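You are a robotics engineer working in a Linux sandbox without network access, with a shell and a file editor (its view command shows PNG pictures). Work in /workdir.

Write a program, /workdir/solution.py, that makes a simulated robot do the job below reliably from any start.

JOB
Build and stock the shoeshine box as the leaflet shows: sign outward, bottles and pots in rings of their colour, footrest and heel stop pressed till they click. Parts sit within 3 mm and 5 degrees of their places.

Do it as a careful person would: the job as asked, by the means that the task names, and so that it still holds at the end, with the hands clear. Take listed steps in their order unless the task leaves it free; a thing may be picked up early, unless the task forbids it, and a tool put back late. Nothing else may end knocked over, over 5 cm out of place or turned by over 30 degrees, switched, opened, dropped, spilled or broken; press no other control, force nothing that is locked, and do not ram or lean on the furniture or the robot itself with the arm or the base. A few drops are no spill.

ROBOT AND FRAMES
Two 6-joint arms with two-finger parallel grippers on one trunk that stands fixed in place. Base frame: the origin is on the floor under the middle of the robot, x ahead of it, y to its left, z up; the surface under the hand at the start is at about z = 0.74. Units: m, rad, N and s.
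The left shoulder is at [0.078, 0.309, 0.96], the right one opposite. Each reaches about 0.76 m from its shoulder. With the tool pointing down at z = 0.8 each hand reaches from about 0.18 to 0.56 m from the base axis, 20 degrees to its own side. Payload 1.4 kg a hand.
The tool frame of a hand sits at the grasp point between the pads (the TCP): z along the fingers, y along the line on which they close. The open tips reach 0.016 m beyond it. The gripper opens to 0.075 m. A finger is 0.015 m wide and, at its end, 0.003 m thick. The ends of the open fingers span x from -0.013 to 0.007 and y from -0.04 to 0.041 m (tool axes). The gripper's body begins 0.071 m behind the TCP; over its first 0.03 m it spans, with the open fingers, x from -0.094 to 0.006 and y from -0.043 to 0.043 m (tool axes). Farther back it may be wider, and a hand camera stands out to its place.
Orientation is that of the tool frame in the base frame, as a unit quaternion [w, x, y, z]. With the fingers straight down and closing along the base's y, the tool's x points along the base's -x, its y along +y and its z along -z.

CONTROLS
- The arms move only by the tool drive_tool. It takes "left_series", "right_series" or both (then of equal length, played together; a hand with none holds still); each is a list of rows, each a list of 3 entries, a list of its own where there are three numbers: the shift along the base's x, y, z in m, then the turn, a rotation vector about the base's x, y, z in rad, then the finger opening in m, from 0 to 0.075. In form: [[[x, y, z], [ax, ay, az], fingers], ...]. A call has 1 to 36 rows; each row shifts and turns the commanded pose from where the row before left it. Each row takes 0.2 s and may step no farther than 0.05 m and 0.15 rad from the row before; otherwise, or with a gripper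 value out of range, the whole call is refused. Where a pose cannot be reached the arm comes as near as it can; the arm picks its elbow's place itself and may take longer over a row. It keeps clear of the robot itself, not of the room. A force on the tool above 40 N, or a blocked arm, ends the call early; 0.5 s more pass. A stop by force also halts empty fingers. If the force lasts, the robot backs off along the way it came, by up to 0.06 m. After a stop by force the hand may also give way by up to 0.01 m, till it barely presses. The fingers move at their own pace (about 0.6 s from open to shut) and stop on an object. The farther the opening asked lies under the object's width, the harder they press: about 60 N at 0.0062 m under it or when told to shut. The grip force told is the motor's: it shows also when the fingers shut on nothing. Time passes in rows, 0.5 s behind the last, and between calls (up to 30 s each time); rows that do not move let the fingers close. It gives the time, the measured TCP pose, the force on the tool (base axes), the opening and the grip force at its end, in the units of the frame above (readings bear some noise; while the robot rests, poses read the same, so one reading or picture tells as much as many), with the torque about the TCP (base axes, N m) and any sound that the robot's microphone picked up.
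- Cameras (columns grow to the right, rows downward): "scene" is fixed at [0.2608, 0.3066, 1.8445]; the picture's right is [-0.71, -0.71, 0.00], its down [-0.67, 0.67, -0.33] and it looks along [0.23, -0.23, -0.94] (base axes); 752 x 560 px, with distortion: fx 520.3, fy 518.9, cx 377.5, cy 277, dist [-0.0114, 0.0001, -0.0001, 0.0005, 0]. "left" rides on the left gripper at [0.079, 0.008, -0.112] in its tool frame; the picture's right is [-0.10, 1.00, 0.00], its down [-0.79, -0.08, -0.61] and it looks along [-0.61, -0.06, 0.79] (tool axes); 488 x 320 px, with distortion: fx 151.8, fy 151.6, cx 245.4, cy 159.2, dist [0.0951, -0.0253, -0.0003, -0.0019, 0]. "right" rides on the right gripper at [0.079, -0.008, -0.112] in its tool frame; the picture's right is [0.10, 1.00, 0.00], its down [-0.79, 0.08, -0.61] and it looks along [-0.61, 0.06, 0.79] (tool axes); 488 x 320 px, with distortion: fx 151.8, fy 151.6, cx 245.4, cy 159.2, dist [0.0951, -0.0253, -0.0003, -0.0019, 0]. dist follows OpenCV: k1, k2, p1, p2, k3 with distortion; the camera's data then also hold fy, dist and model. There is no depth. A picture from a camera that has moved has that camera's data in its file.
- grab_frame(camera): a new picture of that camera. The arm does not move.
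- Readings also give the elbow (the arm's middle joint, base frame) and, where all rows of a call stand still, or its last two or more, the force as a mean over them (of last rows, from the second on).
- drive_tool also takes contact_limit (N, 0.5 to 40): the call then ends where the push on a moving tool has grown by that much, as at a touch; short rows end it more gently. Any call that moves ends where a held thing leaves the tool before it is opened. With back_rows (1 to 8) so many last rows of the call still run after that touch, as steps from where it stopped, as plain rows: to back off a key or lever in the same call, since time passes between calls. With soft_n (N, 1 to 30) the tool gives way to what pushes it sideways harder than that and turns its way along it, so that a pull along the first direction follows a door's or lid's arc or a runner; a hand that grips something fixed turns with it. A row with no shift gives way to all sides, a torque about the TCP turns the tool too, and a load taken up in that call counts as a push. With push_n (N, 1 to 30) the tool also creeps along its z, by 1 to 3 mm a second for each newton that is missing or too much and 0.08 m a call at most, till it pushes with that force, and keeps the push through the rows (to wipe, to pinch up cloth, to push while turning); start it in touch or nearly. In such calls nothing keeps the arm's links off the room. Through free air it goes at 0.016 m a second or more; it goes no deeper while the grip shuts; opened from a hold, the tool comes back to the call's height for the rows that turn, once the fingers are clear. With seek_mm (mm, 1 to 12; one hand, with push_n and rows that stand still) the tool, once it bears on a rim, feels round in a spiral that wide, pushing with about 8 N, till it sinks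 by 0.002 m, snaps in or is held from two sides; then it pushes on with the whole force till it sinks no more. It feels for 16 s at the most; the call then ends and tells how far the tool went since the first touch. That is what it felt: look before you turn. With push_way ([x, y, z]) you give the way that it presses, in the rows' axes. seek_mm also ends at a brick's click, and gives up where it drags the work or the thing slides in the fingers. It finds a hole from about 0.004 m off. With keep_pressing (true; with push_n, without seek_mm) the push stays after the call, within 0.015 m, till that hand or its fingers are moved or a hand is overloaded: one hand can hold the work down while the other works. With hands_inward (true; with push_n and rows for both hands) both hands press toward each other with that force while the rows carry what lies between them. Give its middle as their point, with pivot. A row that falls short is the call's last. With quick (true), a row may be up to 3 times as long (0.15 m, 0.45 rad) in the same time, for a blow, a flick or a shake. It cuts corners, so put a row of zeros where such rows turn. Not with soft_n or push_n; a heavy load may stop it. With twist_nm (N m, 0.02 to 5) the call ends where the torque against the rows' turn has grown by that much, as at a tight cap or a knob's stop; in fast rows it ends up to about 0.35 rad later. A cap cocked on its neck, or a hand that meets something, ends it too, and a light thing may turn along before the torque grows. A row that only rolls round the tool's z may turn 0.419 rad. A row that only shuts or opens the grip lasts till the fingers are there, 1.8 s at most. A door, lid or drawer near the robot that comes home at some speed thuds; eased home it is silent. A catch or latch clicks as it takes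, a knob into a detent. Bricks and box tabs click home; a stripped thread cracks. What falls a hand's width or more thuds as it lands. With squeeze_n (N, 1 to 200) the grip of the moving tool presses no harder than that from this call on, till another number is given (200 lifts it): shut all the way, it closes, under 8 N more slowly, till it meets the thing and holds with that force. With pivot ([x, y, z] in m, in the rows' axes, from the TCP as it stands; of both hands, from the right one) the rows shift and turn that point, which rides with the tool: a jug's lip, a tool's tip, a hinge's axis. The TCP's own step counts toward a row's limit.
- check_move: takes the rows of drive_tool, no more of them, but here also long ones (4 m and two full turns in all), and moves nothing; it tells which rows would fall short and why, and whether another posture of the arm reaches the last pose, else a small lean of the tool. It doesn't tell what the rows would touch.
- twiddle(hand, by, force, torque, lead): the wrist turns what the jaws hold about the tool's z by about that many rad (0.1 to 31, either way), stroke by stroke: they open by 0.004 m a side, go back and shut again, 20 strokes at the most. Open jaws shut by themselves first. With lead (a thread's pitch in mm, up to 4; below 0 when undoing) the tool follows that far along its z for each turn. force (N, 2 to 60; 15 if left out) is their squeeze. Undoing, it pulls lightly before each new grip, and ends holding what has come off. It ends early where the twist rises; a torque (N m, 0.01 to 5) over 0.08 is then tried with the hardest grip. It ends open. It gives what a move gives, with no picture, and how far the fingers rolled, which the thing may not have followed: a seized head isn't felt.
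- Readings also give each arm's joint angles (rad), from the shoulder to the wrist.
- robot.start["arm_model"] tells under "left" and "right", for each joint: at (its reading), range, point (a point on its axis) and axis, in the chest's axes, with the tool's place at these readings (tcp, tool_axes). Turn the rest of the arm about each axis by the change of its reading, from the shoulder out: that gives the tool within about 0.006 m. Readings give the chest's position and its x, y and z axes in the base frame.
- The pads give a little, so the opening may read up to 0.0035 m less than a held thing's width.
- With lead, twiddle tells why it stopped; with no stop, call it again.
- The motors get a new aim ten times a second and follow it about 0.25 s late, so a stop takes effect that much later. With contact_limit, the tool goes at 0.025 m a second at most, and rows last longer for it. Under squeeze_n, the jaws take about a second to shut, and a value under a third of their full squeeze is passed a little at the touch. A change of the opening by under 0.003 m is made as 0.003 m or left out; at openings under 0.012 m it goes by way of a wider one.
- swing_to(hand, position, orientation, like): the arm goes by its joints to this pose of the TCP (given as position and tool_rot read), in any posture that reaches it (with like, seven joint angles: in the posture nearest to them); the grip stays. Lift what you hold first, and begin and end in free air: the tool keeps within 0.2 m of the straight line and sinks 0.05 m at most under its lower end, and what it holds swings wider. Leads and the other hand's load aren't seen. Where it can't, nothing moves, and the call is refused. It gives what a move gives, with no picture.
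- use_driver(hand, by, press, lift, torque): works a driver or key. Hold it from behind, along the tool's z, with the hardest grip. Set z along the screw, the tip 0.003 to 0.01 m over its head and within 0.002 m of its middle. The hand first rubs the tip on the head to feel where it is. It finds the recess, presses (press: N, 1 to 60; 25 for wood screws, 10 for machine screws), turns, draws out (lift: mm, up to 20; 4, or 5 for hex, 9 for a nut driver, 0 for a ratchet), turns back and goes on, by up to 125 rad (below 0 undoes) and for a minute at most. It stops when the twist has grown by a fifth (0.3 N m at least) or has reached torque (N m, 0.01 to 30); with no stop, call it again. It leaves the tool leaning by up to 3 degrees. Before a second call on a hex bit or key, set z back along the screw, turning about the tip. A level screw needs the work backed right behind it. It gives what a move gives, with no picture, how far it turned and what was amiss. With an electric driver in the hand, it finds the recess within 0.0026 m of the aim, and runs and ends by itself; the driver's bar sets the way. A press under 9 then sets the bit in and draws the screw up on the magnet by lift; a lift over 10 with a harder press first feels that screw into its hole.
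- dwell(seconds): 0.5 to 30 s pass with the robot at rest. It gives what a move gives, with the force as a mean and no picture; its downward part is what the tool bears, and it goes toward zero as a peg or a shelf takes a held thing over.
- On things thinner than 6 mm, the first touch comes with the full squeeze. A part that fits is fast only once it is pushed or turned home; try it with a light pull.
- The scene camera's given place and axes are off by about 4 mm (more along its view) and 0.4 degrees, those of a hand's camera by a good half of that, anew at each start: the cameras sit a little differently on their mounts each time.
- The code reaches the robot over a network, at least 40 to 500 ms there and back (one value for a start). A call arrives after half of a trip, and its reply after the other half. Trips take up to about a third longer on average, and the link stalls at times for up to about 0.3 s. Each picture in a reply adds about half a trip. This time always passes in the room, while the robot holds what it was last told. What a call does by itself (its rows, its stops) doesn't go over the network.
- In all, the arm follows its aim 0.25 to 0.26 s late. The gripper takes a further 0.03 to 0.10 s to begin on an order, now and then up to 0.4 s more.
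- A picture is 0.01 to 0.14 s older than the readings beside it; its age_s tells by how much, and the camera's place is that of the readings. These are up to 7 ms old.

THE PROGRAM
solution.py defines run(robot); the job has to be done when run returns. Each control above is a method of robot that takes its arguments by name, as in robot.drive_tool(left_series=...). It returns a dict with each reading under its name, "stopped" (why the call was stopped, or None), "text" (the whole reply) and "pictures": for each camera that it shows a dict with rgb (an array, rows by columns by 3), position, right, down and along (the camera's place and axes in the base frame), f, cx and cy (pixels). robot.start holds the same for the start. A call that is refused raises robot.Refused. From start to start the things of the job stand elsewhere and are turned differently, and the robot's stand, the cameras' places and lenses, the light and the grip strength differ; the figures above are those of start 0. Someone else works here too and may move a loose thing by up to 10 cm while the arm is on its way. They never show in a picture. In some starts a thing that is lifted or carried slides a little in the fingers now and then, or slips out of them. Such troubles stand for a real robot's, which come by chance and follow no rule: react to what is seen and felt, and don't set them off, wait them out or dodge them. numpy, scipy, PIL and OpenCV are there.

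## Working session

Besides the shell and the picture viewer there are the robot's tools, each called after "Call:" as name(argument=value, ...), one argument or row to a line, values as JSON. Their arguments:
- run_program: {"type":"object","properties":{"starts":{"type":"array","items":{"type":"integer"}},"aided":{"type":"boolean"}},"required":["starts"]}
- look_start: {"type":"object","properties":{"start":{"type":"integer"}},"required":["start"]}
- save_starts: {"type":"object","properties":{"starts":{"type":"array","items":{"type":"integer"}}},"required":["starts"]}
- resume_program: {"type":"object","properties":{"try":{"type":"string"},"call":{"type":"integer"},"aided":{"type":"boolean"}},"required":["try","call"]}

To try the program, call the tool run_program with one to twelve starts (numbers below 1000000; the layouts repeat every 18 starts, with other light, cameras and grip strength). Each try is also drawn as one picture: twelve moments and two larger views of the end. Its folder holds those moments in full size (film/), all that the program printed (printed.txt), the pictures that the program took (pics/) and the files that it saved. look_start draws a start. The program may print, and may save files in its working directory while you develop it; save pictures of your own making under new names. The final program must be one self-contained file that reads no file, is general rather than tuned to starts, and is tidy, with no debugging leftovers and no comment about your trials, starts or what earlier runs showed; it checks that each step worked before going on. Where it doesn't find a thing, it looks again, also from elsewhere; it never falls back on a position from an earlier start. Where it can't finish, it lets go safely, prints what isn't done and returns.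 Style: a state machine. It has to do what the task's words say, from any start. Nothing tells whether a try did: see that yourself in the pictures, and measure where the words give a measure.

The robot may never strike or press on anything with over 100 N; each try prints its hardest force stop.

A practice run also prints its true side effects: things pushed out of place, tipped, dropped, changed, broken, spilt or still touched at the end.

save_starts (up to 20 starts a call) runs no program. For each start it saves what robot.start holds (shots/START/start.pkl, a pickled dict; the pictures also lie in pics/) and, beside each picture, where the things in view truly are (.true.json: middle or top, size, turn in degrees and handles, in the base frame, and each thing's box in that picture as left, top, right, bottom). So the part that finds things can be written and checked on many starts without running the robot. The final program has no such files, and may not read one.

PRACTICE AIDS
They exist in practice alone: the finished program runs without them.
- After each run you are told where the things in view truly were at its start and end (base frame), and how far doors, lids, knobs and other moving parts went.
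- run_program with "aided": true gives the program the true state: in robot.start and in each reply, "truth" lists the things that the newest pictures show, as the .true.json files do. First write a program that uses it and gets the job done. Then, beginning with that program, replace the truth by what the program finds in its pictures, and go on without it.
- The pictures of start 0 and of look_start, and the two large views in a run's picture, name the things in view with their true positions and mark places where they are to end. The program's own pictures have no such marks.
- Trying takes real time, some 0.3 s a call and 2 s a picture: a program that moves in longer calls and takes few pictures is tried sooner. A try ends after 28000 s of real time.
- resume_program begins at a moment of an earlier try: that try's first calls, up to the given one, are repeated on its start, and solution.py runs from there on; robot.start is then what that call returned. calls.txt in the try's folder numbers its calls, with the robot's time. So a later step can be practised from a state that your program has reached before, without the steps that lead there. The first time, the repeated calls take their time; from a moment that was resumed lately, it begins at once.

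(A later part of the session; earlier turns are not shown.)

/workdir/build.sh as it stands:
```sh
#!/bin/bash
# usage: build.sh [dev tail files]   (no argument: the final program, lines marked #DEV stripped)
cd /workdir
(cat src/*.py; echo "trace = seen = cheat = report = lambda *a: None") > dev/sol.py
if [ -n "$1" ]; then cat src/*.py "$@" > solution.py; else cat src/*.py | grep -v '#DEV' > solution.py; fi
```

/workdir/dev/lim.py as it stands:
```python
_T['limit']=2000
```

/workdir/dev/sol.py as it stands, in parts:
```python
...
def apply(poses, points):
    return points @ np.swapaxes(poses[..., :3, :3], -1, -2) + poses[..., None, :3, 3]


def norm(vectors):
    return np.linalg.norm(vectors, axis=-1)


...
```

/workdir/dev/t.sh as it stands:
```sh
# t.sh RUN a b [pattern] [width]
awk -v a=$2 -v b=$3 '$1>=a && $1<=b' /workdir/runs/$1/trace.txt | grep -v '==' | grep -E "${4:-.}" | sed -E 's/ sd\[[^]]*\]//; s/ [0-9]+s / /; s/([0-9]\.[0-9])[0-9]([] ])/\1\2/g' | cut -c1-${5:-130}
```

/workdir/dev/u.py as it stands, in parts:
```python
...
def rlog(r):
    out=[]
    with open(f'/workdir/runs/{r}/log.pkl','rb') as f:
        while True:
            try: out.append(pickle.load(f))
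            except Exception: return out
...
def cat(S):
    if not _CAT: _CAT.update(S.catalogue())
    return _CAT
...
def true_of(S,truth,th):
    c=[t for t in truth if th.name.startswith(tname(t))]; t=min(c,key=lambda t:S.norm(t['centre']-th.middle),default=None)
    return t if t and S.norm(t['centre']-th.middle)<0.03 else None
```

```bash
cd /workdir/dev && export OMP_NUM_THREADS=1 OPENBLAS_NUM_THREADS=1; ./t.sh 021_start4 428 456 . 140; cat ../src/30_vision.py | sed -n 1,260p
```

```text
428 check [0.6 -0.4 -0.5] [0.1 -0.0 -0.0] fit 0.9 err[0.3 -0.5 0.5] tilt 0
428 hop right True 0.9 red pot [-1.9 -0.5 69.3] 40.00
431    view right end panel 1 0.34/0.45/0.62
433 grasp off [-0.4 1.0 2.8] [0.2 0.0 0.0]
435 grasp off [-0.1 0.0 1.8] [-0.0 -0.0 -0.3]
436 gap 38.6 40.00
437 carry cost 0.47
440    view right rack moved 0.49/0.92/0.56, red pot moved 0.76/0.49/1.00
440 align [1.0 3.1 -3.3] [0.8 -0.7 0.0] 7.4 fit 0.7 err[0.1 0.3 5.3] tilt 0
442    view right rack moved 0.49/0.89/0.50, red pot moved 0.67/0.45/1.00
442 align [1.2 0.7 4.0] [-0.4 -0.5 0.0] 1.9 fit 0.6 err[-0.2 -0.2 5.0] tilt 2
444    view right rack moved 0.51/0.91/0.53, red pot moved 0.74/0.47/1.00
444 align [0.7 0.7 -2.3] [-0.5 -0.0 0.0] 3.0 fit 0.7 err[-0.1 -0.3 4.3] tilt 2
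446    view right rack moved 0.46/0.90/0.50, red pot moved 0.67/0.48/1.00
446 align [2.9 2.6 4.6] [-0.0 -0.7 0.0] 5.4 fit 0.6 err[0.1 -0.8 4.4] tilt 1
448    view right red pot moved 0.66/0.48/0.95
448 align [3.0 2.3 7.4] [0.1 -0.9 0.0] 4.6 fit 0.6 err[0.2 -0.4 4.7] tilt 1
450    view right rack moved 0.48/0.89/0.51, red pot moved 0.69/0.46/1.00
452    view right red pot moved 0.72/0.45/0.90
452 entered 8.7 fit 0.7 err[0.4 -0.3 5.0] tilt 1
452 straighten [1.8 1.2 0.0] [-0.0 -0.7 0.0] 1.7 fit 0.7 err[0.4 -0.3 5.0] tilt 1
454    view right red pot 0.75/0.13/0.43
454 seated 7.9 fit 0.7 err[0.4 0.2 8.0] tilt 1
454 straighten [0.5 1.7 0.0] [0.6 -0.6 0.0] 2.4 fit 0.7 err[0.4 0.2 8.0] tilt 1
456    view right red pot 0.83/0.10/0.46
456 straighten [0.4 1.2 -0.2] [0.1 -0.3 0.0] 1.7 fit 0.8 err[0.2 0.3 7.2] tilt 2


# ------------------------------------------------------------------------------ vision

# In pixels: the error of one point on an edge, and the error that a stretch of edge shares.
EDGE_NOISE, EDGE_BIAS = 0.6, 0.2


def sample(image, pixels, mode=cv2.INTER_LINEAR):
    return cv2.remap(image, np.ascontiguousarray(pixels, np.float32), None, mode,
                     borderMode=cv2.BORDER_REPLICATE)


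class Outline:
    """The edges of a shape that show from one eye point, in the shape's own frame."""

    def __init__(self, shape, eye, focal=np.inf):
        edges = shape.edges
        facing = edges["normals"] @ eye > shape.face_offsets
        rim = facing[:, 0] != facing[:, 1]
        shows = np.flatnonzero(rim | (facing[:, 0] & edges["sharp"]))
        sight = eye - edges["point"][shows]
        spacing = shape.step * MM * norm(np.cross(edges["along"][shows], sight)) / dot(sight, sight)
        shows = shows[np.arange(len(shows)) * 0.618 % 1 < spacing * focal / 1.3]
        edges, rim, first = edges[shows], rim[shows], facing[shows, 0]
        sight = unit(eye - edges["point"])
        bisector = unit(edges["normals"].sum(axis=1))
        out = unit(np.cross(edges["along"], sight))
        out *= np.sign(dot(out, np.where(rim[:, None], bisector, -edges["inward"])))[:, None]
        inset = bisector / dot(bisector, edges["normals"][:, 0])[:, None]
        bulge = np.where(rim[:, None], out, bisector) - inset
        self.point = edges["point"] + edges["rounding"][:, None] * bulge
        self.along, self.stretch, self.out, self.rim = edges["along"], edges["stretch"], out, rim
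        slant = dot(np.where(first[:, None], *edges["normals"].swapaxes(0, 1)), sight)
        self.mirroring = rim & edges["sharp"] & (slant < 0.13)
        self.inner = np.where(first, edges["colours"][:, 0], edges["colours"][:, 1])
        self.outer = np.where(rim, -1, edges["colours"][:, 1])

    def keep(self, chosen):
        for name, values in vars(self).items():
            setattr(self, name, values[chosen])


@dataclasses.dataclass(eq=False)
class Fit:
    """A pose found in a picture, what the picture tells of it, and how well it matches."""

    pose: np.ndarray
    information: np.ndarray
    pull: np.ndarray
    support: float
    fill: float
    spill: float
    shown: float
    moved: bool = False

    @property
    def merit(self):
        return (self.support + self.fill - 0.7 * self.spill) / 2

    @property
    def good(self):
        return self.support > 0.45 and self.fill > 0.35

    @property
    def sure(self):
        return self.support > 0.7 and self.fill > 0.5


class View:
    """One picture, with the means to compare shapes with it."""

    def __init__(self, picture, viewpoint, number):
        self.viewpoint, self.number = viewpoint, number
        self.rgb = picture["rgb"].astype(np.float32)
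        self.size = np.array(self.rgb.shape[1::-1])
        self.focal = np.array([picture["f"], picture.get("fy", picture["f"])])
        self.centre = np.array([picture["cx"], picture["cy"]])
        self.distortion = np.array(picture.get("dist", np.zeros(5)), float)
        self.widest = 1.1 * (self._rays(grid(*zip((0, 0), self.size)))[:, :2] ** 2).sum(1).max()
        self.features = None
        self.likeness = {}
        self.riders = []
        self.fits = {}

    @property
    def pose(self):
        return self.viewpoint.local

    @property
    def robot_bodies(self):
        return [(solids, self.pose @ local) for solids, local in self.riders]

    def _rays(self, pixels):
        ideal = ((np.array(pixels, float) - self.centre) / self.focal).reshape(-1, 1, 2)
        flat = cv2.undistortPoints(ideal, np.eye(3), self.distortion).reshape(-1, 2)
        return np.c_[flat, np.ones(len(flat))]

    def on_level(self, pixels, z):
        """Where the rays of these pixels come down on the level z."""
        rays = self._rays(pixels) @ self.pose[:3, :3].T
        return self.pose[:3, 3] + rays * (z - self.pose[2, 3]) / np.minimum(rays[:, 2:], -1e-3)

    def project(self, points):
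        x, y, depth = np.moveaxis((points - self.pose[:3, 3]) @ self.pose[:3, :3], -1, 0)
        x, y = x / np.maximum(depth, 1e-3), y / np.maximum(depth, 1e-3)
        square = x * x + y * y
        share = self.widest / np.maximum(square, self.widest)
        square = square * share
        k1, k2, p1, p2, k3 = self.distortion
        gain = 1 + square * (k1 + square * (k2 + square * k3)) + 2 * share * (p1 * y + p2 * x)
        return np.stack([(x * gain + p2 * square) * self.focal[0] + self.centre[0],
                         (y * gain + p1 * square) * self.focal[1] + self.centre[1]], -1)

    def contains(self, pixels, border=2):
        inside = (pixels >= border) & (pixels <= self.size - 1 - border)
        return inside[..., 0] & inside[..., 1]

    def at(self, image, pixels):
        index = np.clip(np.rint(pixels), 0, self.size - 1).astype(int)
        return image[index[..., 1], index[..., 0]]

    def pixel_size(self, point):
        return norm(point - self.pose[:3, 3]) / self.focal[0]

    def eye(self, place):
        return (self.pose[:3, 3] - place[:3, 3]) @ place[:3, :3]

    def cover(self, bodies, grow=0):
        """The mask of the pixels that these (solids, pose) pairs cover."""
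        mask = np.zeros(self.rgb.shape[:2], np.uint8)
        for solids, place in bodies:
            for solid in solids:
                corners = apply(place, np.r_[solid.corners, solid.triangles.mean(axis=1)])
                corners = corners[(corners - self.pose[:3, 3]) @ self.pose[:3, 2] > 0.01]
                if len(corners) > 2:
                    pixels = np.rint(self.project(corners)).astype(np.int32)
                    cv2.fillConvexPoly(mask, cv2.convexHull(pixels), 1)
        return cv2.dilate(mask, np.ones((2 * grow + 1,) * 2, np.uint8)) > 0

    def balance(self, bare_table, usual):
        """Takes colour cast and shading from the pixels that show the table top."""
        logs = np.log(cv2.GaussianBlur(self.rgb, (0, 0), 0.6) + 12)
        features = logs @ np.array([(1 / 3, 1, 0), (1 / 3, -1, -1), (1 / 3, 0, 1)], np.float32)
        greys = self.at(features, bare_table)
        grey = np.median(np.r_[greys, features[::99, 0]], axis=0) if usual is None else usual
        for width in (0.08, 0.05, 0.03, 0.03):
            alike = (norm((greys - grey)[:, 1:]) < width) & (greys[:, 0] > grey[0] - 0.5)
            grey = np.median(np.r_[greys[alike], [grey] * 10], axis=0)
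        coarse = grid(np.linspace(-1, 1, 24), np.linspace(-1, 1, 24))[:, ::-1]
        terms, everywhere = (np.c_[np.ones(len(at)), at, at ** 2, at.prod(axis=1)]
                             for at in (2 * bare_table[alike] / self.size - 1, coarse))
        shading, brighter = np.zeros(6), greys[alike, 0] - grey[0]
        for _ in range(4):
            weighted = terms.T / (1 + ((brighter - terms @ shading - 0.03) / 0.08) ** 2)
            shading = np.linalg.solve(weighted @ terms + 2 * np.eye(6), weighted @ brighter)
        features -= grey
        features[..., 0] -= cv2.resize(np.clip(everywhere @ shading, -0.35, 0.2).reshape(24, 24),
                                       tuple(self.size))
        self.features = cv2.split(features)
        return grey

    def _density(self, colour):
        bright, red, blue, *spreads = COLOURS[COLOUR_NAMES[colour]]
        hue = np.arctan2(blue, red)
        cos, sin = float(np.cos(hue)), float(np.sin(hue))
        redder, bluer = self.features[1] - red, self.features[2] - blue
        offsets = (self.features[0] - bright, redder * cos + bluer * sin,
                   bluer * cos - redder * sin)
        square = sum((offset / spread) ** 2 for offset, spread in zip(offsets, spreads))
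        return np.exp(-0.5 * np.minimum(square, 80)) / float(np.prod(spreads))

    def like(self, colour):
        """For each pixel, how much it looks like this colour, from 0 to 1."""
        if colour in self.likeness:
            return self.likeness[colour]
        own, rival = self._density(colour), self._density(PRINT if colour == TABLE else TABLE)
        result = own / (own + rival + ANY_COLOUR)
        if colour == PRINT:
            marks = cv2.morphologyEx(self.features[0], cv2.MORPH_BLACKHAT, np.ones((5, 5))) > 0.06
            result = np.minimum(1 - self.like(TABLE), 7 * cv2.GaussianBlur(marks * 1.0, (0, 0), 4))
        return self.likeness.setdefault(colour, result)

    def _like_at(self, colours, pixels):
        result = np.zeros(pixels.shape[:2], np.float32)
        for colour in np.unique(colours[colours >= 0]):
            result[colours == colour] = sample(self.like(colour), pixels[colours == colour])
        return result

    def hiders(self, shape, place, bodies):
        """Those solids of the bodies that may stand between the camera and the shape."""
        eye = self.pose[:3, 3]
        sight = apply(place, shape.middle)[0] - eye
        found = []
        for solids, body_pose in bodies:
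            centres = apply(body_pose, np.array([solid.middle for solid in solids])) - eye
            share = np.clip(centres @ sight / (sight @ sight), 0, 1)
            apart = norm(centres - np.outer(share, sight)) - share * shape.radius - 0.01
            near = [solid for solid, way in zip(solids, apart) if way < solid.radius]
            found += [(near, body_pose)] * bool(near)
        return found

    def shows(self, points, shape, place, others):
        """Which of the shape's points are in the picture and not hidden."""
        world = apply(place, points)
        seen = self.contains(self.project(world)) & (world[:, 2] > TABLE_Z - 0.01)
        world = world + 3 * MM * unit(self.pose[:3, 3] - world)
        return (seen & in_sight(self.pose[:3, 3], world, [(shape.solids, place)], -1.3 * MM)
                & in_sight(self.pose[:3, 3], world, others, 0.8 * MM))

    def _template(self, shape, place, others=None, most=130):
        """Points on the shape and just outside it, with their colours and weights."""
        eye = self.eye(place)
        patches = shape.patches
        weights = patches["area"] * dot(patches["normal"], unit(eye - patches["point"]))
        facing = weights > 0.15 * patches["area"]
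        patches, weights = patches[facing], weights[facing]
        outline = Outline(shape, eye, self.focal[0])
        outline.keep(outline.outer < 0)
        halo = outline.point + outline.out * (2.2 * self.pixel_size(place[:3, 3]) + 0.5 * MM)
        if others is None:
            inner = np.unique((np.arange(most) * 0.618 % 1 * len(patches)).astype(int))
            outer = np.arange(0, len(halo), 1 + 2 * len(halo) // most)
            total = weights[inner].sum()
        else:
            inner = self.shows(patches["point"], shape, place, others)
            outer = self.shows(halo, shape, place, others)
            total = weights.sum()
        beyond = eye + 3 * (halo[outer] - eye)
        free = ~np.any([solid.hides(eye, beyond, 0) for solid in shape.solids], axis=0)
        free |= ~outline.rim[outer]
        return (apply(place, patches["point"][inner])[:, None], patches["colour"][inner],
                weights[inner] / total, apply(place, halo[outer][free])[:, None],
                outline.inner[outer][free])

    def match(self, shape, place, others):
        """How well the colours fit on the shape and around it, and how much of it shows."""
        inner, colours, weights, halo, halo_colours = self._template(shape, place, others)
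        if not len(inner):
            return 0.0, 0.0, 0.0
        fill = self._like_at(colours, self.project(inner))[:, 0] @ weights / weights.sum()
        spill = self._like_at(halo_colours, self.project(halo)).mean() if len(halo) else 0.0
        return fill, spill, weights.sum()

    def scan(self, shape, place, shifts, taken):
        """How well the shape fits after each shift.  Taken pixels count as undecided."""
        inner, colours, weights, halo, halo_colours = self._template(shape, place)
        values = []
        for points, names, undecided in ((inner, colours, 0.35), (halo, halo_colours, 0.15)):
            pixels = self.project(points + shifts)
            open_to_see = self.contains(pixels, 0) & ~self.at(taken, pixels)
            values.append(np.where(open_to_see, self._like_at(names, pixels), undecided))
        return weights @ values[0] - 0.7 * values[1].sum(axis=0) / max(1, len(halo))

    def _find_edges(self, outline, place, reach):
        """Looks across each model edge for the picture's edge with fitting colours."""
        pixels, ahead, beside = (self.project(apply(place, outline.point + 1e-4 * way))
                                 for way in (0, outline.along, outline.out))
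        across = unit(ahead - pixels)[:, ::-1] * (1, -1)
        across *= np.sign(dot(across, beside - pixels))[:, None]
```

```bash
cd /workdir/dev && export OMP_NUM_THREADS=1 OPENBLAS_NUM_THREADS=1; sed -n 260,354p ../src/30_vision.py; python ov.py 021_start4 3 "red pot" 435 437 440 448
```

```text
        across *= np.sign(dot(across, beside - pixels))[:, None]
        steps = np.arange(-reach - 2, reach + 2.01, 0.5)
        line = pixels[:, None] + across[:, None] * steps[:, None]
        values = sample(self.rgb, line, cv2.INTER_CUBIC)
        change = values[:, 4:-2] - values[:, 2:-4] + 0.5 * (values[:, 5:-1] - values[:, 1:-5])
        strength = norm(change)
        before, peak, after = strength[:, :-2], strength[:, 1:-1], strength[:, 2:]
        inner = self._like_at(outline.inner, line)
        outer = np.where(outline.outer[:, None] < 0, 1 - 0.7 * inner,
                         self._like_at(outline.outer, line))
        fitting = (0.15 + 0.85 * inner[:, :-8]) * (0.15 + 0.85 * outer[:, 8:])
        steps = steps[4:-4]
        quality = peak / (peak + 30) * fitting * ((peak >= before) & (peak > after) & (peak > 9))
        rows = np.arange(len(pixels))
        best = np.argmax(quality * np.exp(-0.5 * (steps / reach) ** 2), axis=1)
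        a, b, c = before[rows, best], peak[rows, best], after[rows, best]
        offsets = steps[best] + np.clip(0.25 * (a - c) / np.minimum(a - 2 * b + c, -1e-6), -1, 1)
        return pixels + across * offsets[:, None], across, quality[rows, best]

    def _fit(self, shape, start, others, expected, covariance, reaches):
        """Fits the shape's edges to the picture, given what is known of its pose."""
        place = start
        prior = np.linalg.inv(covariance)
        for reach in reaches:
            outline = Outline(shape, self.eye(place), self.focal[0])
            outline.keep(self.shows(outline.point, shape, place, others))
            if len(outline.point) < 12:
                return None
            found, across, quality = self._find_edges(outline, place, reach)
            crease = outline.inner == outline.outer
            trust = (np.minimum(1, quality / 0.3) / EDGE_NOISE ** 2
                     * np.select([outline.mirroring, crease], [0.01, 0.3], 1))
            share = 1 / (1 + EDGE_BIAS ** 2 * np.bincount(outline.stretch, trust))[outline.stretch]
            for _ in range(3):
                points = apply(place, outline.point)
                pixels = self.project(points)
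                miss = dot(found - pixels, across)
                slope = dot(self.project(points + 1e-5 * np.eye(3)[:, None]) - pixels,
                            across).T / 1e-5
                slope = np.c_[slope, np.cross(points - place[:3, 3], slope)]
                weights = trust * share / (1 + (miss / (0.4 * reach)) ** 2) ** 2
                information = slope.T @ (slope * weights[:, None])
                pull = slope.T @ (weights * miss) + information @ twist_between(expected, place)
                place = nudged(expected, np.linalg.solve(information + prior, pull))
        votes = ~crease / np.sqrt(1 + 0.1 * np.bincount(outline.stretch))[outline.stretch]
        support = votes @ ((abs(miss) < 0.8) & (quality > 0.06)) / (votes.sum() + 2)
        return Fit(place, information, pull, support, *self.match(shape, place, others))

    def examine(self, shape, expected, bodies, doubt, slack):
        """Fits a shape near where it is expected.  Gives None if too little of it shows."""
        if not self.contains(self.project(apply(expected, shape.patches["point"][::7]))).any():
            return None
        pixel = self.pixel_size(apply(expected, shape.middle)[0])
        others = self.hiders(shape, expected, self.robot_bodies + bodies)
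        shown = self.match(shape, expected, others)[2]
        if shown < 0.2 or shown * (shape.radius / pixel) ** 2 < 30:
            return None
        unsure = np.sqrt(np.trace(doubt[:3, :3]))
        fits = [self._fit(shape, expected, others, expected, 4 * doubt, (4, 3, 2, 1.5))]
        if fits[0] and fits[0].support < 0.9:
            fits.append(self._fit(shape, expected, others, expected, doubt + slack,
                                  (5, 4, 3, 2, 1.5)))
        if fits[-1] and (unsure > 3 * pixel or not fits[-1].sure):
            start = climb([(self, self.cover(others))], shape, expected,
                          max(0.6 * unsure, 2 * pixel), 0.06, self.pose[:3, :3].T)[1]
            reach = np.clip(round(0.2 * shape.radius / pixel), 4, 9)
            fits.append(self._fit(shape, start, others, expected, doubt + 4 * slack,
                                  (reach, reach, 4, 3, 2, 1.5)))

        def worth(fit):
            twist = twist_between(expected, fit.pose)
            return (fit.merit + 0.03 * (fit is fits[0])
                    - 0.015 * np.sqrt(twist @ np.linalg.solve(doubt + slack, twist)))

        return max(filter(None, fits), key=worth, default=None)


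def best_place(sights, shape, starts, shifts):
    """The best score and pose among the shifted starts, over (view, taken pixels) pairs."""
    scores = np.mean([[view.scan(shape, start, shifts, taken) for start in starts]
                      for view, taken in sights], axis=0) - 0.01 * norm(shifts)
    start, shift = np.unravel_index(np.argmax(scores), scores.shape)
    return scores[start, shift], shifted(starts[start], shifts[shift])


def climb(sights, shape, place, step, angle, axes=np.eye(3)):
    """Improves a pose by shifts along the first two axes and turns about the third."""
    score = 0.0
    for scale in (1.0, 0.5, 0.25):
        middle = apply(place, shape.middle)[0]
        starts = [pose(middle) @ turned(axes[2], turn * scale) @ pose(-middle) @ place
                  for turn in dict.fromkeys([0, -angle, angle])]
        shifts = grid(*[np.arange(-3, 4) * step * scale] * 2) @ axes[:2]
        score, place = best_place(sights, shape, starts, shifts)
    return score, place
(408, 1084, 3)
```

View /workdir/v/ov.png

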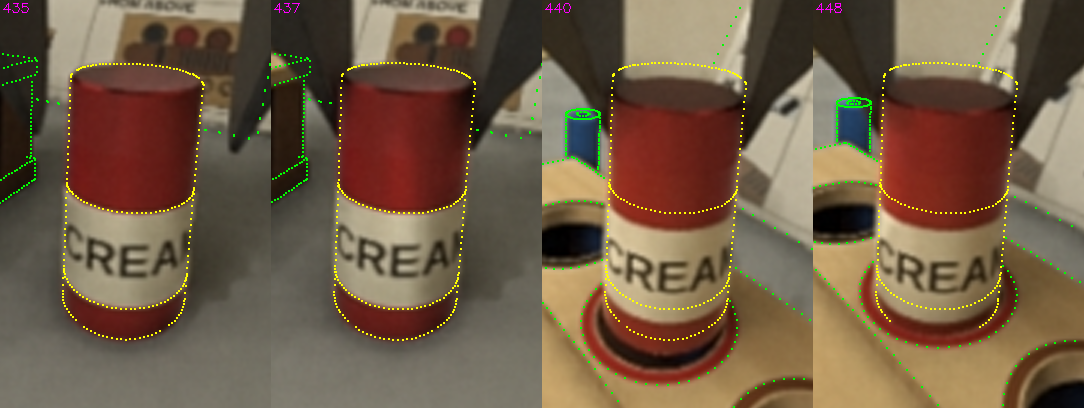

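```bash
cd /workdir/dev && export OMP_NUM_THREADS=1 OPENBLAS_NUM_THREADS=1; cat > a1.py <<'E'
from u import *; import sol as S, glob, collections
C=cat(S)
class T: pass
for run in sorted(glob.glob('../runs/02[01]_*')):
    run=run.split('/')[-1]; L=rlog(run); held=None; out=collections.OrderedDict()
    for n,kw,e in L:
        if n=='op' and e['name']=='take': held=e['args'][1][1]
        if n=='op' and e['name'] in('leave','lose'): held=None
        if n=='grab_frame': truth=e.get('truth',[])
        if n=='belief' and held in e['fits'] and held!='frame':
            P,sup,fill,shown,moved=e['fits'][held]
            if moved and not(sup>.7 and fill>.5):
                def tr(name,P):
                    t=T(); t.name=name; t.middle=S.apply(P,C[name].shape.middle)[0]; x=true_of(S,truth,t); return None if x is None else t.middle-x['centre']
                g=tr('frame',e['things']['frame']); a=tr(held,P); b=tr(held,e['things'][held])
                if g is not None and a is not None and b is not None: out.setdefault(held,[]).append('%d %.2f/%.2f %.0f>%.0f'%(e['n'],sup,fill,S.norm(b-g)*1e3,S.norm(a-g)*1e3))
    for k,v in out.items(): print(run,k,len(v),' | '.join(v[:5]))
E
python a1.py
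```

```text
020_start15 sign panel 1 580 0.68/0.73 5>7
020_start3 sign panel 3 52 0.86/0.48 2>2 | 55 0.91/0.49 3>1 | 58 0.89/0.49 3>2
021_start0 red pot 4 228 0.77/0.46 6>1 | 230 0.75/0.38 6>1 | 232 0.79/0.41 6>1 | 234 0.73/0.35 5>1
021_start4 long panel 1 128 0.63/0.77 7>9
021_start4 red pot 21 440 0.76/0.49 6>1 | 442 0.67/0.45 5>1 | 444 0.74/0.47 5>1 | 446 0.67/0.48 5>1 | 448 0.66/0.48 5>1
021_start4 black bottle 1 679 0.64/0.98 14>16
021_start4 pillar 1 1 834 0.67/0.89 6>8
021_start6 dauber 1 1 477 0.57/0.76 2>9
021_start6 dauber 2 2 505 0.55/0.59 2>8 | 507 0.55/0.58 2>8
```

```bash
cd /workdir/dev && export OMP_NUM_THREADS=1 OPENBLAS_NUM_THREADS=1; cat fin.py | head -40; python fin.py 021 | cut -c1-260; grep -n "def dauber_shape" -A8 ../src/20_shapes.py; grep -n "def brush_shape" -A10 ../src/20_shapes.py;  grep -n "^[A-Z_, ]* = " ../src/20_shapes.py | cut -c1-140
```

```text
# last true pose of each part against its seat (aided runs); prints those over 1.9 mm or 2 degrees
from u import *; import sol as S, glob
for run in [r.split('/')[-1] for a in sys.argv[1:] for r in sorted(glob.glob(f'/workdir/runs/{a}_*'))]:
    L=rlog(run); T=[e.get('truth',[]) for n,kw,e in L if n=='grab_frame']; K=S.catalogue() if 'K' not in dir() else K; res={}
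    for i,tr in enumerate(T):
        f=[t for t in tr if t['name']=='box frame']
        if not f: continue
        F=tpose(S,f[0]); P=[t['centre'] for t in tr if t['name']=='pillar' and t['centre'][2]>.83 and np.linalg.norm(np.subtract(t['centre'],f[0]['centre']))<.095]
        for st in S.STEPS:
            G=F@st.seat; m=G[:3,3]+(0,0,K[st.name].shape.corners[:,2].max()/2)+G[:3,0]*.0015*(st.name=='footrest')
            for t in tr:
                if st.name.startswith(tname(t)) and np.linalg.norm(t['centre']-m)<.017:
                    per=360/K[st.name].folds; y=(t['yaw']-f[0]['yaw']-st.yaw+per/2)%per-per/2 if per>20 else 0
                    res[st.name]=(np.round((t['centre']-m)*1e3,1),t['tilt'],y,len(T)-i)
    print(run,len(res),'; '.join('%s %s t%d y%d'%(n,d.tolist(),t,y)+(' old%d'%a)*(a>12) for n,(d,t,y,a) in res.items() if np.linalg.norm(d)>2.3 or t>2 or abs(y)>2))
021_start0 15 brush [-2.0, 1.0, -1.0] t0 y-1
021_start1 18 
021_start13 17 dauber 2 [-1.6, -1.2, 1.0] t3 y0; brush [-2.0, -1.0, -1.0] t0 y0
021_start15 16 
021_start2 16 
021_start3 18 
021_start4 15 black pot [-2.2, -1.2, 0.0] t0 y0; brown bottle [-1.3, -2.0, -0.5] t0 y0; brush [-1.0, -2.0, -1.0] t0 y1
021_start5 1 
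021_start6 17 
021_start8 4 
244:def dauber_shape():
245-    shape = Shape("beech", 2, 4)
246-    shape.lathe([(10.5, 0, "bristle"), (12.3, 2, "bristle"), (12.3, 16, None),
247-                 (12.3, 58, None), (7, 67, None)], lids=(True, False))
248-    return shape.lathe([(7, 67, None), (8.4, 90, None), (6, 96, None)], lids=(False, True))
249-
250-
251-def pillar_shape():
252-    shape = Shape("blue", 2, 4).lathe([(11.85, 0, None), (11.85, 70, None)])
256:def brush_shape():
257-    shape = Shape("orange", 2, 5).prism(rectangle(50, 15.5), 15, 30, rounding=3.5)
258-    return shape.prism(rectangle(49, 14.3), 0, 15, "bristle", lids=(True, False))
259-
260-
261-def footrest_shape():
262-    side = [(-115, 11.7), (-99.5, 21.8), (50, 27.5), (95.5, 22.5), (118, 8)]
263-    outline = [(x, -y) for x, y in side] + side[::-1]
264-    shape = Shape("teak", 2.5, 5).prism(outline, 0, 18, rounding=2).disc(HEEL_HOLE_X, 0, 18, 4.2)
265-    for x in range(3, 88, 12):
266-        shape.stripe(3, 18, x, 0, 18, "rubber")
7:COLOURS = {
27:COLOUR_NAMES = list(COLOURS)
28:TABLE, PRINT = COLOUR_NAMES.index("table"), COLOUR_NAMES.index("print")
29:ANY_COLOUR = 15
31:EDGE = np.dtype([("point", float, 3), ("along", float, 3), ("normals", float, (2, 3)),
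34:PATCH = np.dtype([("point", float, 3), ("normal", float, 3), ("colour", int), ("area", float)])
179:BASE_TOP, POST_TOP, DECK_TOP, ROD_TOP, ROD_X = 12, 54, 62, 142, 85
180:POT_WELLS = {"red": (0, 44), "black": (-62, 44), "brown": (62, 44)}
181:BOTTLE_WELLS = {"brown": (-82, -46), "black": (-36, -46), "white": (10, -46)}
182:DAUBER_WELLS = [(54, -46), (92, -46)]
183:RECESS_DEPTH, HEEL_HOLE_X, PIN_LENGTH = 4, -40, 10
184:RACK_SLOTS = {"sign panel": (0, -40, 4), "long panel": (0, 40, 4),
```

```bash
cd /workdir/dev && export OMP_NUM_THREADS=1 OPENBLAS_NUM_THREADS=1; for f in ../runs/*/trace.txt; do awk -v f=$(basename $(dirname $f)) '/==/{s=$4" "$5" "$6} /text.*(held thing left|thud)/{print f,$1,$2,s,($0~/thud/?"thud":"slip"); k=1} k&&/found/{print "    ",substr($0,1,90);k=0}' $f; done | head -40; cat mock.sh; cat p2.py | head -50
```

```text
017_start0 275 446s FINISH long panel thud
017_start1 341 513s CARRY brown pot slip
     343 513s found brown pot [0.86 0.57] [0.45 -0.11 0.76] 0.00
018_start15 734 1073s CARRY brown bottle slip
018_start15 735 1075s RECOVER brown bottle thud
020_start0 1016 2128s CARRY red pot slip
     1019 2131s found red pot [0.97 0.19] [0.50 -0.24 0.74] 1.00
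020_start15 407 786s ENTER sign panel slip
     410 790s found sign panel [0.76 0.76] [0.60 0.01 0.74] 1.00
020_start15 915 1692s CARRY sign panel slip
     918 1695s found sign panel [0.90 0.87] [0.66 0.53 0.74] 1.00
020_start3 968 1783s CARRY red pot slip
     971 1786s found red pot [1.05 0.10] [0.61 -0.10 0.74] 1.00
021_start0 597 1304s CARRY footrest  slip
     600 1308s found footrest [1.11 0.83] [0.31 0.07 0.74] 1.00
021_start4 571 1007s CARRY black pot slip
     574 1009s found black pot [0.92 0.26] [0.62 -0.07 0.74] 1.00
021_start5 91 214s CARRY long panel slip
     94 217s found long panel [0.60 0.36] [0.64 0.53 0.74] 1.00
export OMP_NUM_THREADS=1 OPENBLAS_NUM_THREADS=1; cd /workdir; ./build.sh dev/rec.py dev/lim.py; cd dev; (python p1.py $(seq 0 8) > /tmp/a.txt 2>&1 &  python p1.py $(seq 9 17) > /tmp/b.txt 2>&1; wait); cat /tmp/a.txt /tmp/b.txt
from p1 import *
W=world(13); T=W.things; t=T['heel stop']; F=T['frame']
coming=[(T[s.name].shape.solids,F.pose@s.seat) for s in S.STEPS[:-1]]
for ex in ((),coming):
    R=S.Relief(W,t,extra=ex); sp=list(S.free_spots(W,t.kind,R)); C=np.array([S.grasp_costs(W,t.kind,s,R,0.02).min(1) for s in sp])
    print(np.isfinite(C).sum(0))
a=W.arms[0]; tools=t.pose@t.kind.symmetries@t.kind.grasps['tool'][72]; print(a.solve(tools))
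```

```bash
cd /workdir/dev && export OMP_NUM_THREADS=1 OPENBLAS_NUM_THREADS=1; cat ed.py; grep -n "class Solid" -A32 ../src/10_geometry.py; cat p1.py; cat ../src/40_belief.py | sed -n 1,70p
```

```text
def edit(f,*pairs):
    f='/workdir/'+f; s=open(f).read()
    for a,b in pairs:
        assert s.count(a)==1,(s.count(a),a)
        s=s.replace(a,b)
    open(f,'w').write(s)
def between(f,a,b,new):
    """replaces from the start of a up to (not including) b"""
    f='/workdir/'+f; s=open(f).read(); i=s.index(a); j=s.index(b,i+1) if b else len(s); open(f,'w').write(s[:i]+new+s[j:])
105:class Solid:
106-    """A convex body."""
107-
108-    def __init__(self, points):
109-        hull = ConvexHull(points)
110-        self.corners = hull.points[hull.vertices]
111-        self.triangles = hull.points[hull.simplices]
112-        self.planes = np.unique(hull.equations.round(6), axis=0)
113-        self.middle = (self.corners.min(axis=0) + self.corners.max(axis=0)) / 2
114-        self.radius = norm(self.corners - self.middle).max()
115-
116-    def hides(self, eye, points, margin):
117-        """Tells for each point whether the line from the eye to it passes through the body."""
118-        outside = self.planes[:, :3] @ eye + self.planes[:, 3] - margin
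119-        slope = (points - eye) @ self.planes[:, :3].T
120-        crossing = -outside / np.where(slope == 0, 1e-12, slope)
121-        enter = np.where(slope < 0, crossing, 0).max(axis=1)
122-        leave = np.where(slope >= 0, crossing, 1).min(axis=1)
123-        return np.maximum(enter, 0) < np.minimum(leave, 1)
124-
125-    def skin(self, step):
126-        """Points that cover the surface."""
127-        points = [self.corners]
128-        for a, b, c in self.triangles:
129-            count = int(max(norm(b - a), norm(c - a), norm(c - b)) / step * 2) + 2
130-            share = grid(*[np.linspace(0, 1, count)] * 2)
131-            points.append(a + share[share.sum(axis=1) <= 1.001] @ np.array([b - a, c - a]))
132-        points = np.vstack(points)
133-        _, first = np.unique(np.round(points / step), axis=0, return_index=True)
134-        return points[np.union1d(first, np.arange(len(self.corners)))]
135-
136-
137-def skin(solids, step):
from u import *
import sol as S, os
def world(k):
    st=pickle.load(open(f'/workdir/shots/{k}/start.pkl','rb')); W=S.World(Stub(st))
    P,W.table=pickle.load(open(f'/workdir/dev/worlds/{k}.pkl','rb'))
    for n,p in P.items(): W.things[n].local=p; W.things[n].known=True
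    return W
def desc(h):
    t=h.thing; return ' %s%.0f@%.0f %.0f+%.0f'%(h.arm.side[0].upper(),np.degrees(np.arctan2(-h.tool[2,0],-h.tool[2,2])),h.tool[0,3]*1e3,t.dbg[2],t.dbg[3])+('/%.0f'%(h.width*1e3) if 'heel' in t.name else '')+(' lean%.0f'%np.degrees(h.tool[2,1]) if 0.02<abs(h.tool[2,1])<.5 else '')
def mock(W):
    out=[]; T=W.things; F=T['frame']; sp=S.better_place(W,F,S.STEPS)
    if sp:
        h=S.plan_hop(W,F,sp); out.append('drag %s'%S.twist_between(F.pose,sp.pose)[[0,1,5]]+desc(h)); F.local=h.spot.pose
    for i,st in enumerate(S.STEPS):
        t=T[st.name]; coming=[(T[s.name].shape.solids,F.pose@s.seat) for s in S.STEPS[:i]]
        if S.norm(t.middle-F.middle)<0.25 and S.gets_hemmed_in(W,t,coming):
            h=S.plan_hop(W,t,S.Spot(F.pose@st.seat,st.depth*1e-3),0,coming); out.append('early '+st.name+(desc(h) if h else ' NONE'))
            if h: t.local=h.spot.pose
    done=[]
    for st in S.STEPS:
        goal=S.Spot(F.pose@st.seat,st.depth*1e-3); o=st.name[:3]+st.name[-1]
        for k in range(3):
            ts=[t for t in T.values() if t.kind is T[st.name].kind and t not in done]
            h=min(filter(None,[S.plan_hop(W,t,goal) for t in ts]),key=lambda h:h.cost,default=None); t=h.thing if h else ts[0]
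            if h is None: o+=' NONE %s %s'%(t.dbg[0].round(),t.dbg[1].round()); break
            o+=desc(h); t.local=h.spot.pose
            if h.spot is goal: break
        t.local=goal.pose; done.append(t)
        if (k or h is None or h.cost>THR) and not('heel' in st.name and k==1 and h and h.cost<4): out.append(o)
    return '|'.join(out)
THR=7
if __name__=='__main__':
    for k in (sys.argv[1:] or range(18)):
        W=world(k); t0=time.time(); print(k,mock(W),'%.0fs'%(time.time()-t0))


# ------------------------------------------------------------------------------ belief

def spread(shift_mm, turn_deg):
    """The covariance of a pose with these standard deviations."""
    return np.diag(np.r_[np.broadcast_to(shift_mm, 3) * MM,
                         np.broadcast_to(turn_deg, 3) * DEG] ** 2)


def tolerances(shift_mm, turn_deg):
    """Weights that measure a shift and a turn in these units."""
    return np.sqrt(np.linalg.inv(spread(shift_mm, turn_deg)))


def both(turn):
    return block_diag(turn, turn)


class Belief:
    """One Kalman filter over the errors of all places, of the cameras and of the arms."""

    def __init__(self):
        self.covariance = np.zeros((0, 0))
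        self.members = []

    def enrol(self, member, covariance):
        first = len(self.covariance)
        self.covariance = block_diag(self.covariance, covariance)
        self.members.append(member)
        return slice(first, len(self.covariance))

    def rows(self, member, block):
        result = np.zeros((len(block), len(self.covariance)))
        result[:, member.slot] = block
        return result

    def doubt(self, jacobian):
        return jacobian @ self.covariance @ jacobian.T

    def update(self, jacobian, information, pull):
        cross = self.covariance @ jacobian.T
        gain = cross @ np.linalg.inv(np.eye(len(pull)) + information @ jacobian @ cross)
        self.covariance -= gain @ information @ cross.T
        self.covariance = (self.covariance + self.covariance.T) / 2
        step = gain @ pull
        for member in self.members:
            member.correct(step[member.slot])

    def rewrite(self, member, rows, noise):
        """Makes the member's errors a mix of all present errors, plus noise."""
        cross = rows @ self.covariance
        self.covariance[member.slot], self.covariance[:, member.slot] = cross, cross.T
        self.covariance[member.slot, member.slot] = cross @ rows.T + noise

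    def loosen(self, member, noise, keep=1.0):
        self.rewrite(member, self.rows(member, np.eye(len(noise)) * keep), noise)


class Ground:
    """The base frame, as the root that things and cameras hang on."""

    pose = np.eye(4)

    def __init__(self, belief):
        self.belief = belief

    def jacobian(self, point):
        return np.zeros((6, len(self.belief.covariance)))
```

```bash
cd /workdir/dev && sed -n 71,106p ../src/40_belief.py; grep -n "^def " ../src/10_geometry.py
```

```text
class Node:
    """Something with an uncertain pose on its parent."""

    def __init__(self, parent, place, covariance):
        self.belief, self.parent = parent.belief, parent
        self.local = inverse(parent.pose) @ place
        self.slot = self.belief.enrol(self, covariance)

    @property
    def pose(self):
        return self.parent.pose @ self.local

    def correct(self, step):
        self.local = nudged(self.local, step)

    def jacobian(self, point):
        """How all errors shift a point that rides on the node, and how they turn the node."""
        own = both(self.parent.pose[:3, :3])
        own[:3, 3:] = np.cross(own[3:, 3:].T, point - self.pose[:3, 3]).T
        return self.parent.jacobian(point) + self.belief.rows(self, own)

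    def against(self, other):
        """How all errors move the node as seen from the other one."""
        origin = self.pose[:3, 3]
        return self.jacobian(origin) - other.jacobian(origin)

    def attach(self, parent):
        """Hangs the node on another parent without moving it."""
        rows = both(parent.pose[:3, :3].T) @ self.against(parent)
        self.local, self.parent = inverse(parent.pose) @ self.pose, parent
        self.belief.rewrite(self, rows, np.zeros((6, 6)))

    def reset(self, parent, place, covariance):
        self.local, self.parent = inverse(parent.pose) @ place, parent
        self.belief.loosen(self, covariance, keep=0.0)
28:def rot(vector):
32:def rotvec(matrix):
36:def pose(place=(0, 0, 0), turn=np.eye(3)):
42:def turned(axis, angle):
46:def shifted(poses, shift):
52:def nudged(start, twist):
57:def twist_between(start, end):
61:def inverse(transform):
65:def apply(poses, points):
69:def norm(vectors):
73:def unit(vectors):
77:def dot(a, b):
81:def camera_pose(picture):
86:def grid(*axes):
90:def middles(length, step):
95:def compass(count, phase=0.0):
100:def rectangle(half_x, half_y, x=0, y=0):
137:def skin(solids, step):
141:def in_sight(eye, points, bodies, margin):
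```

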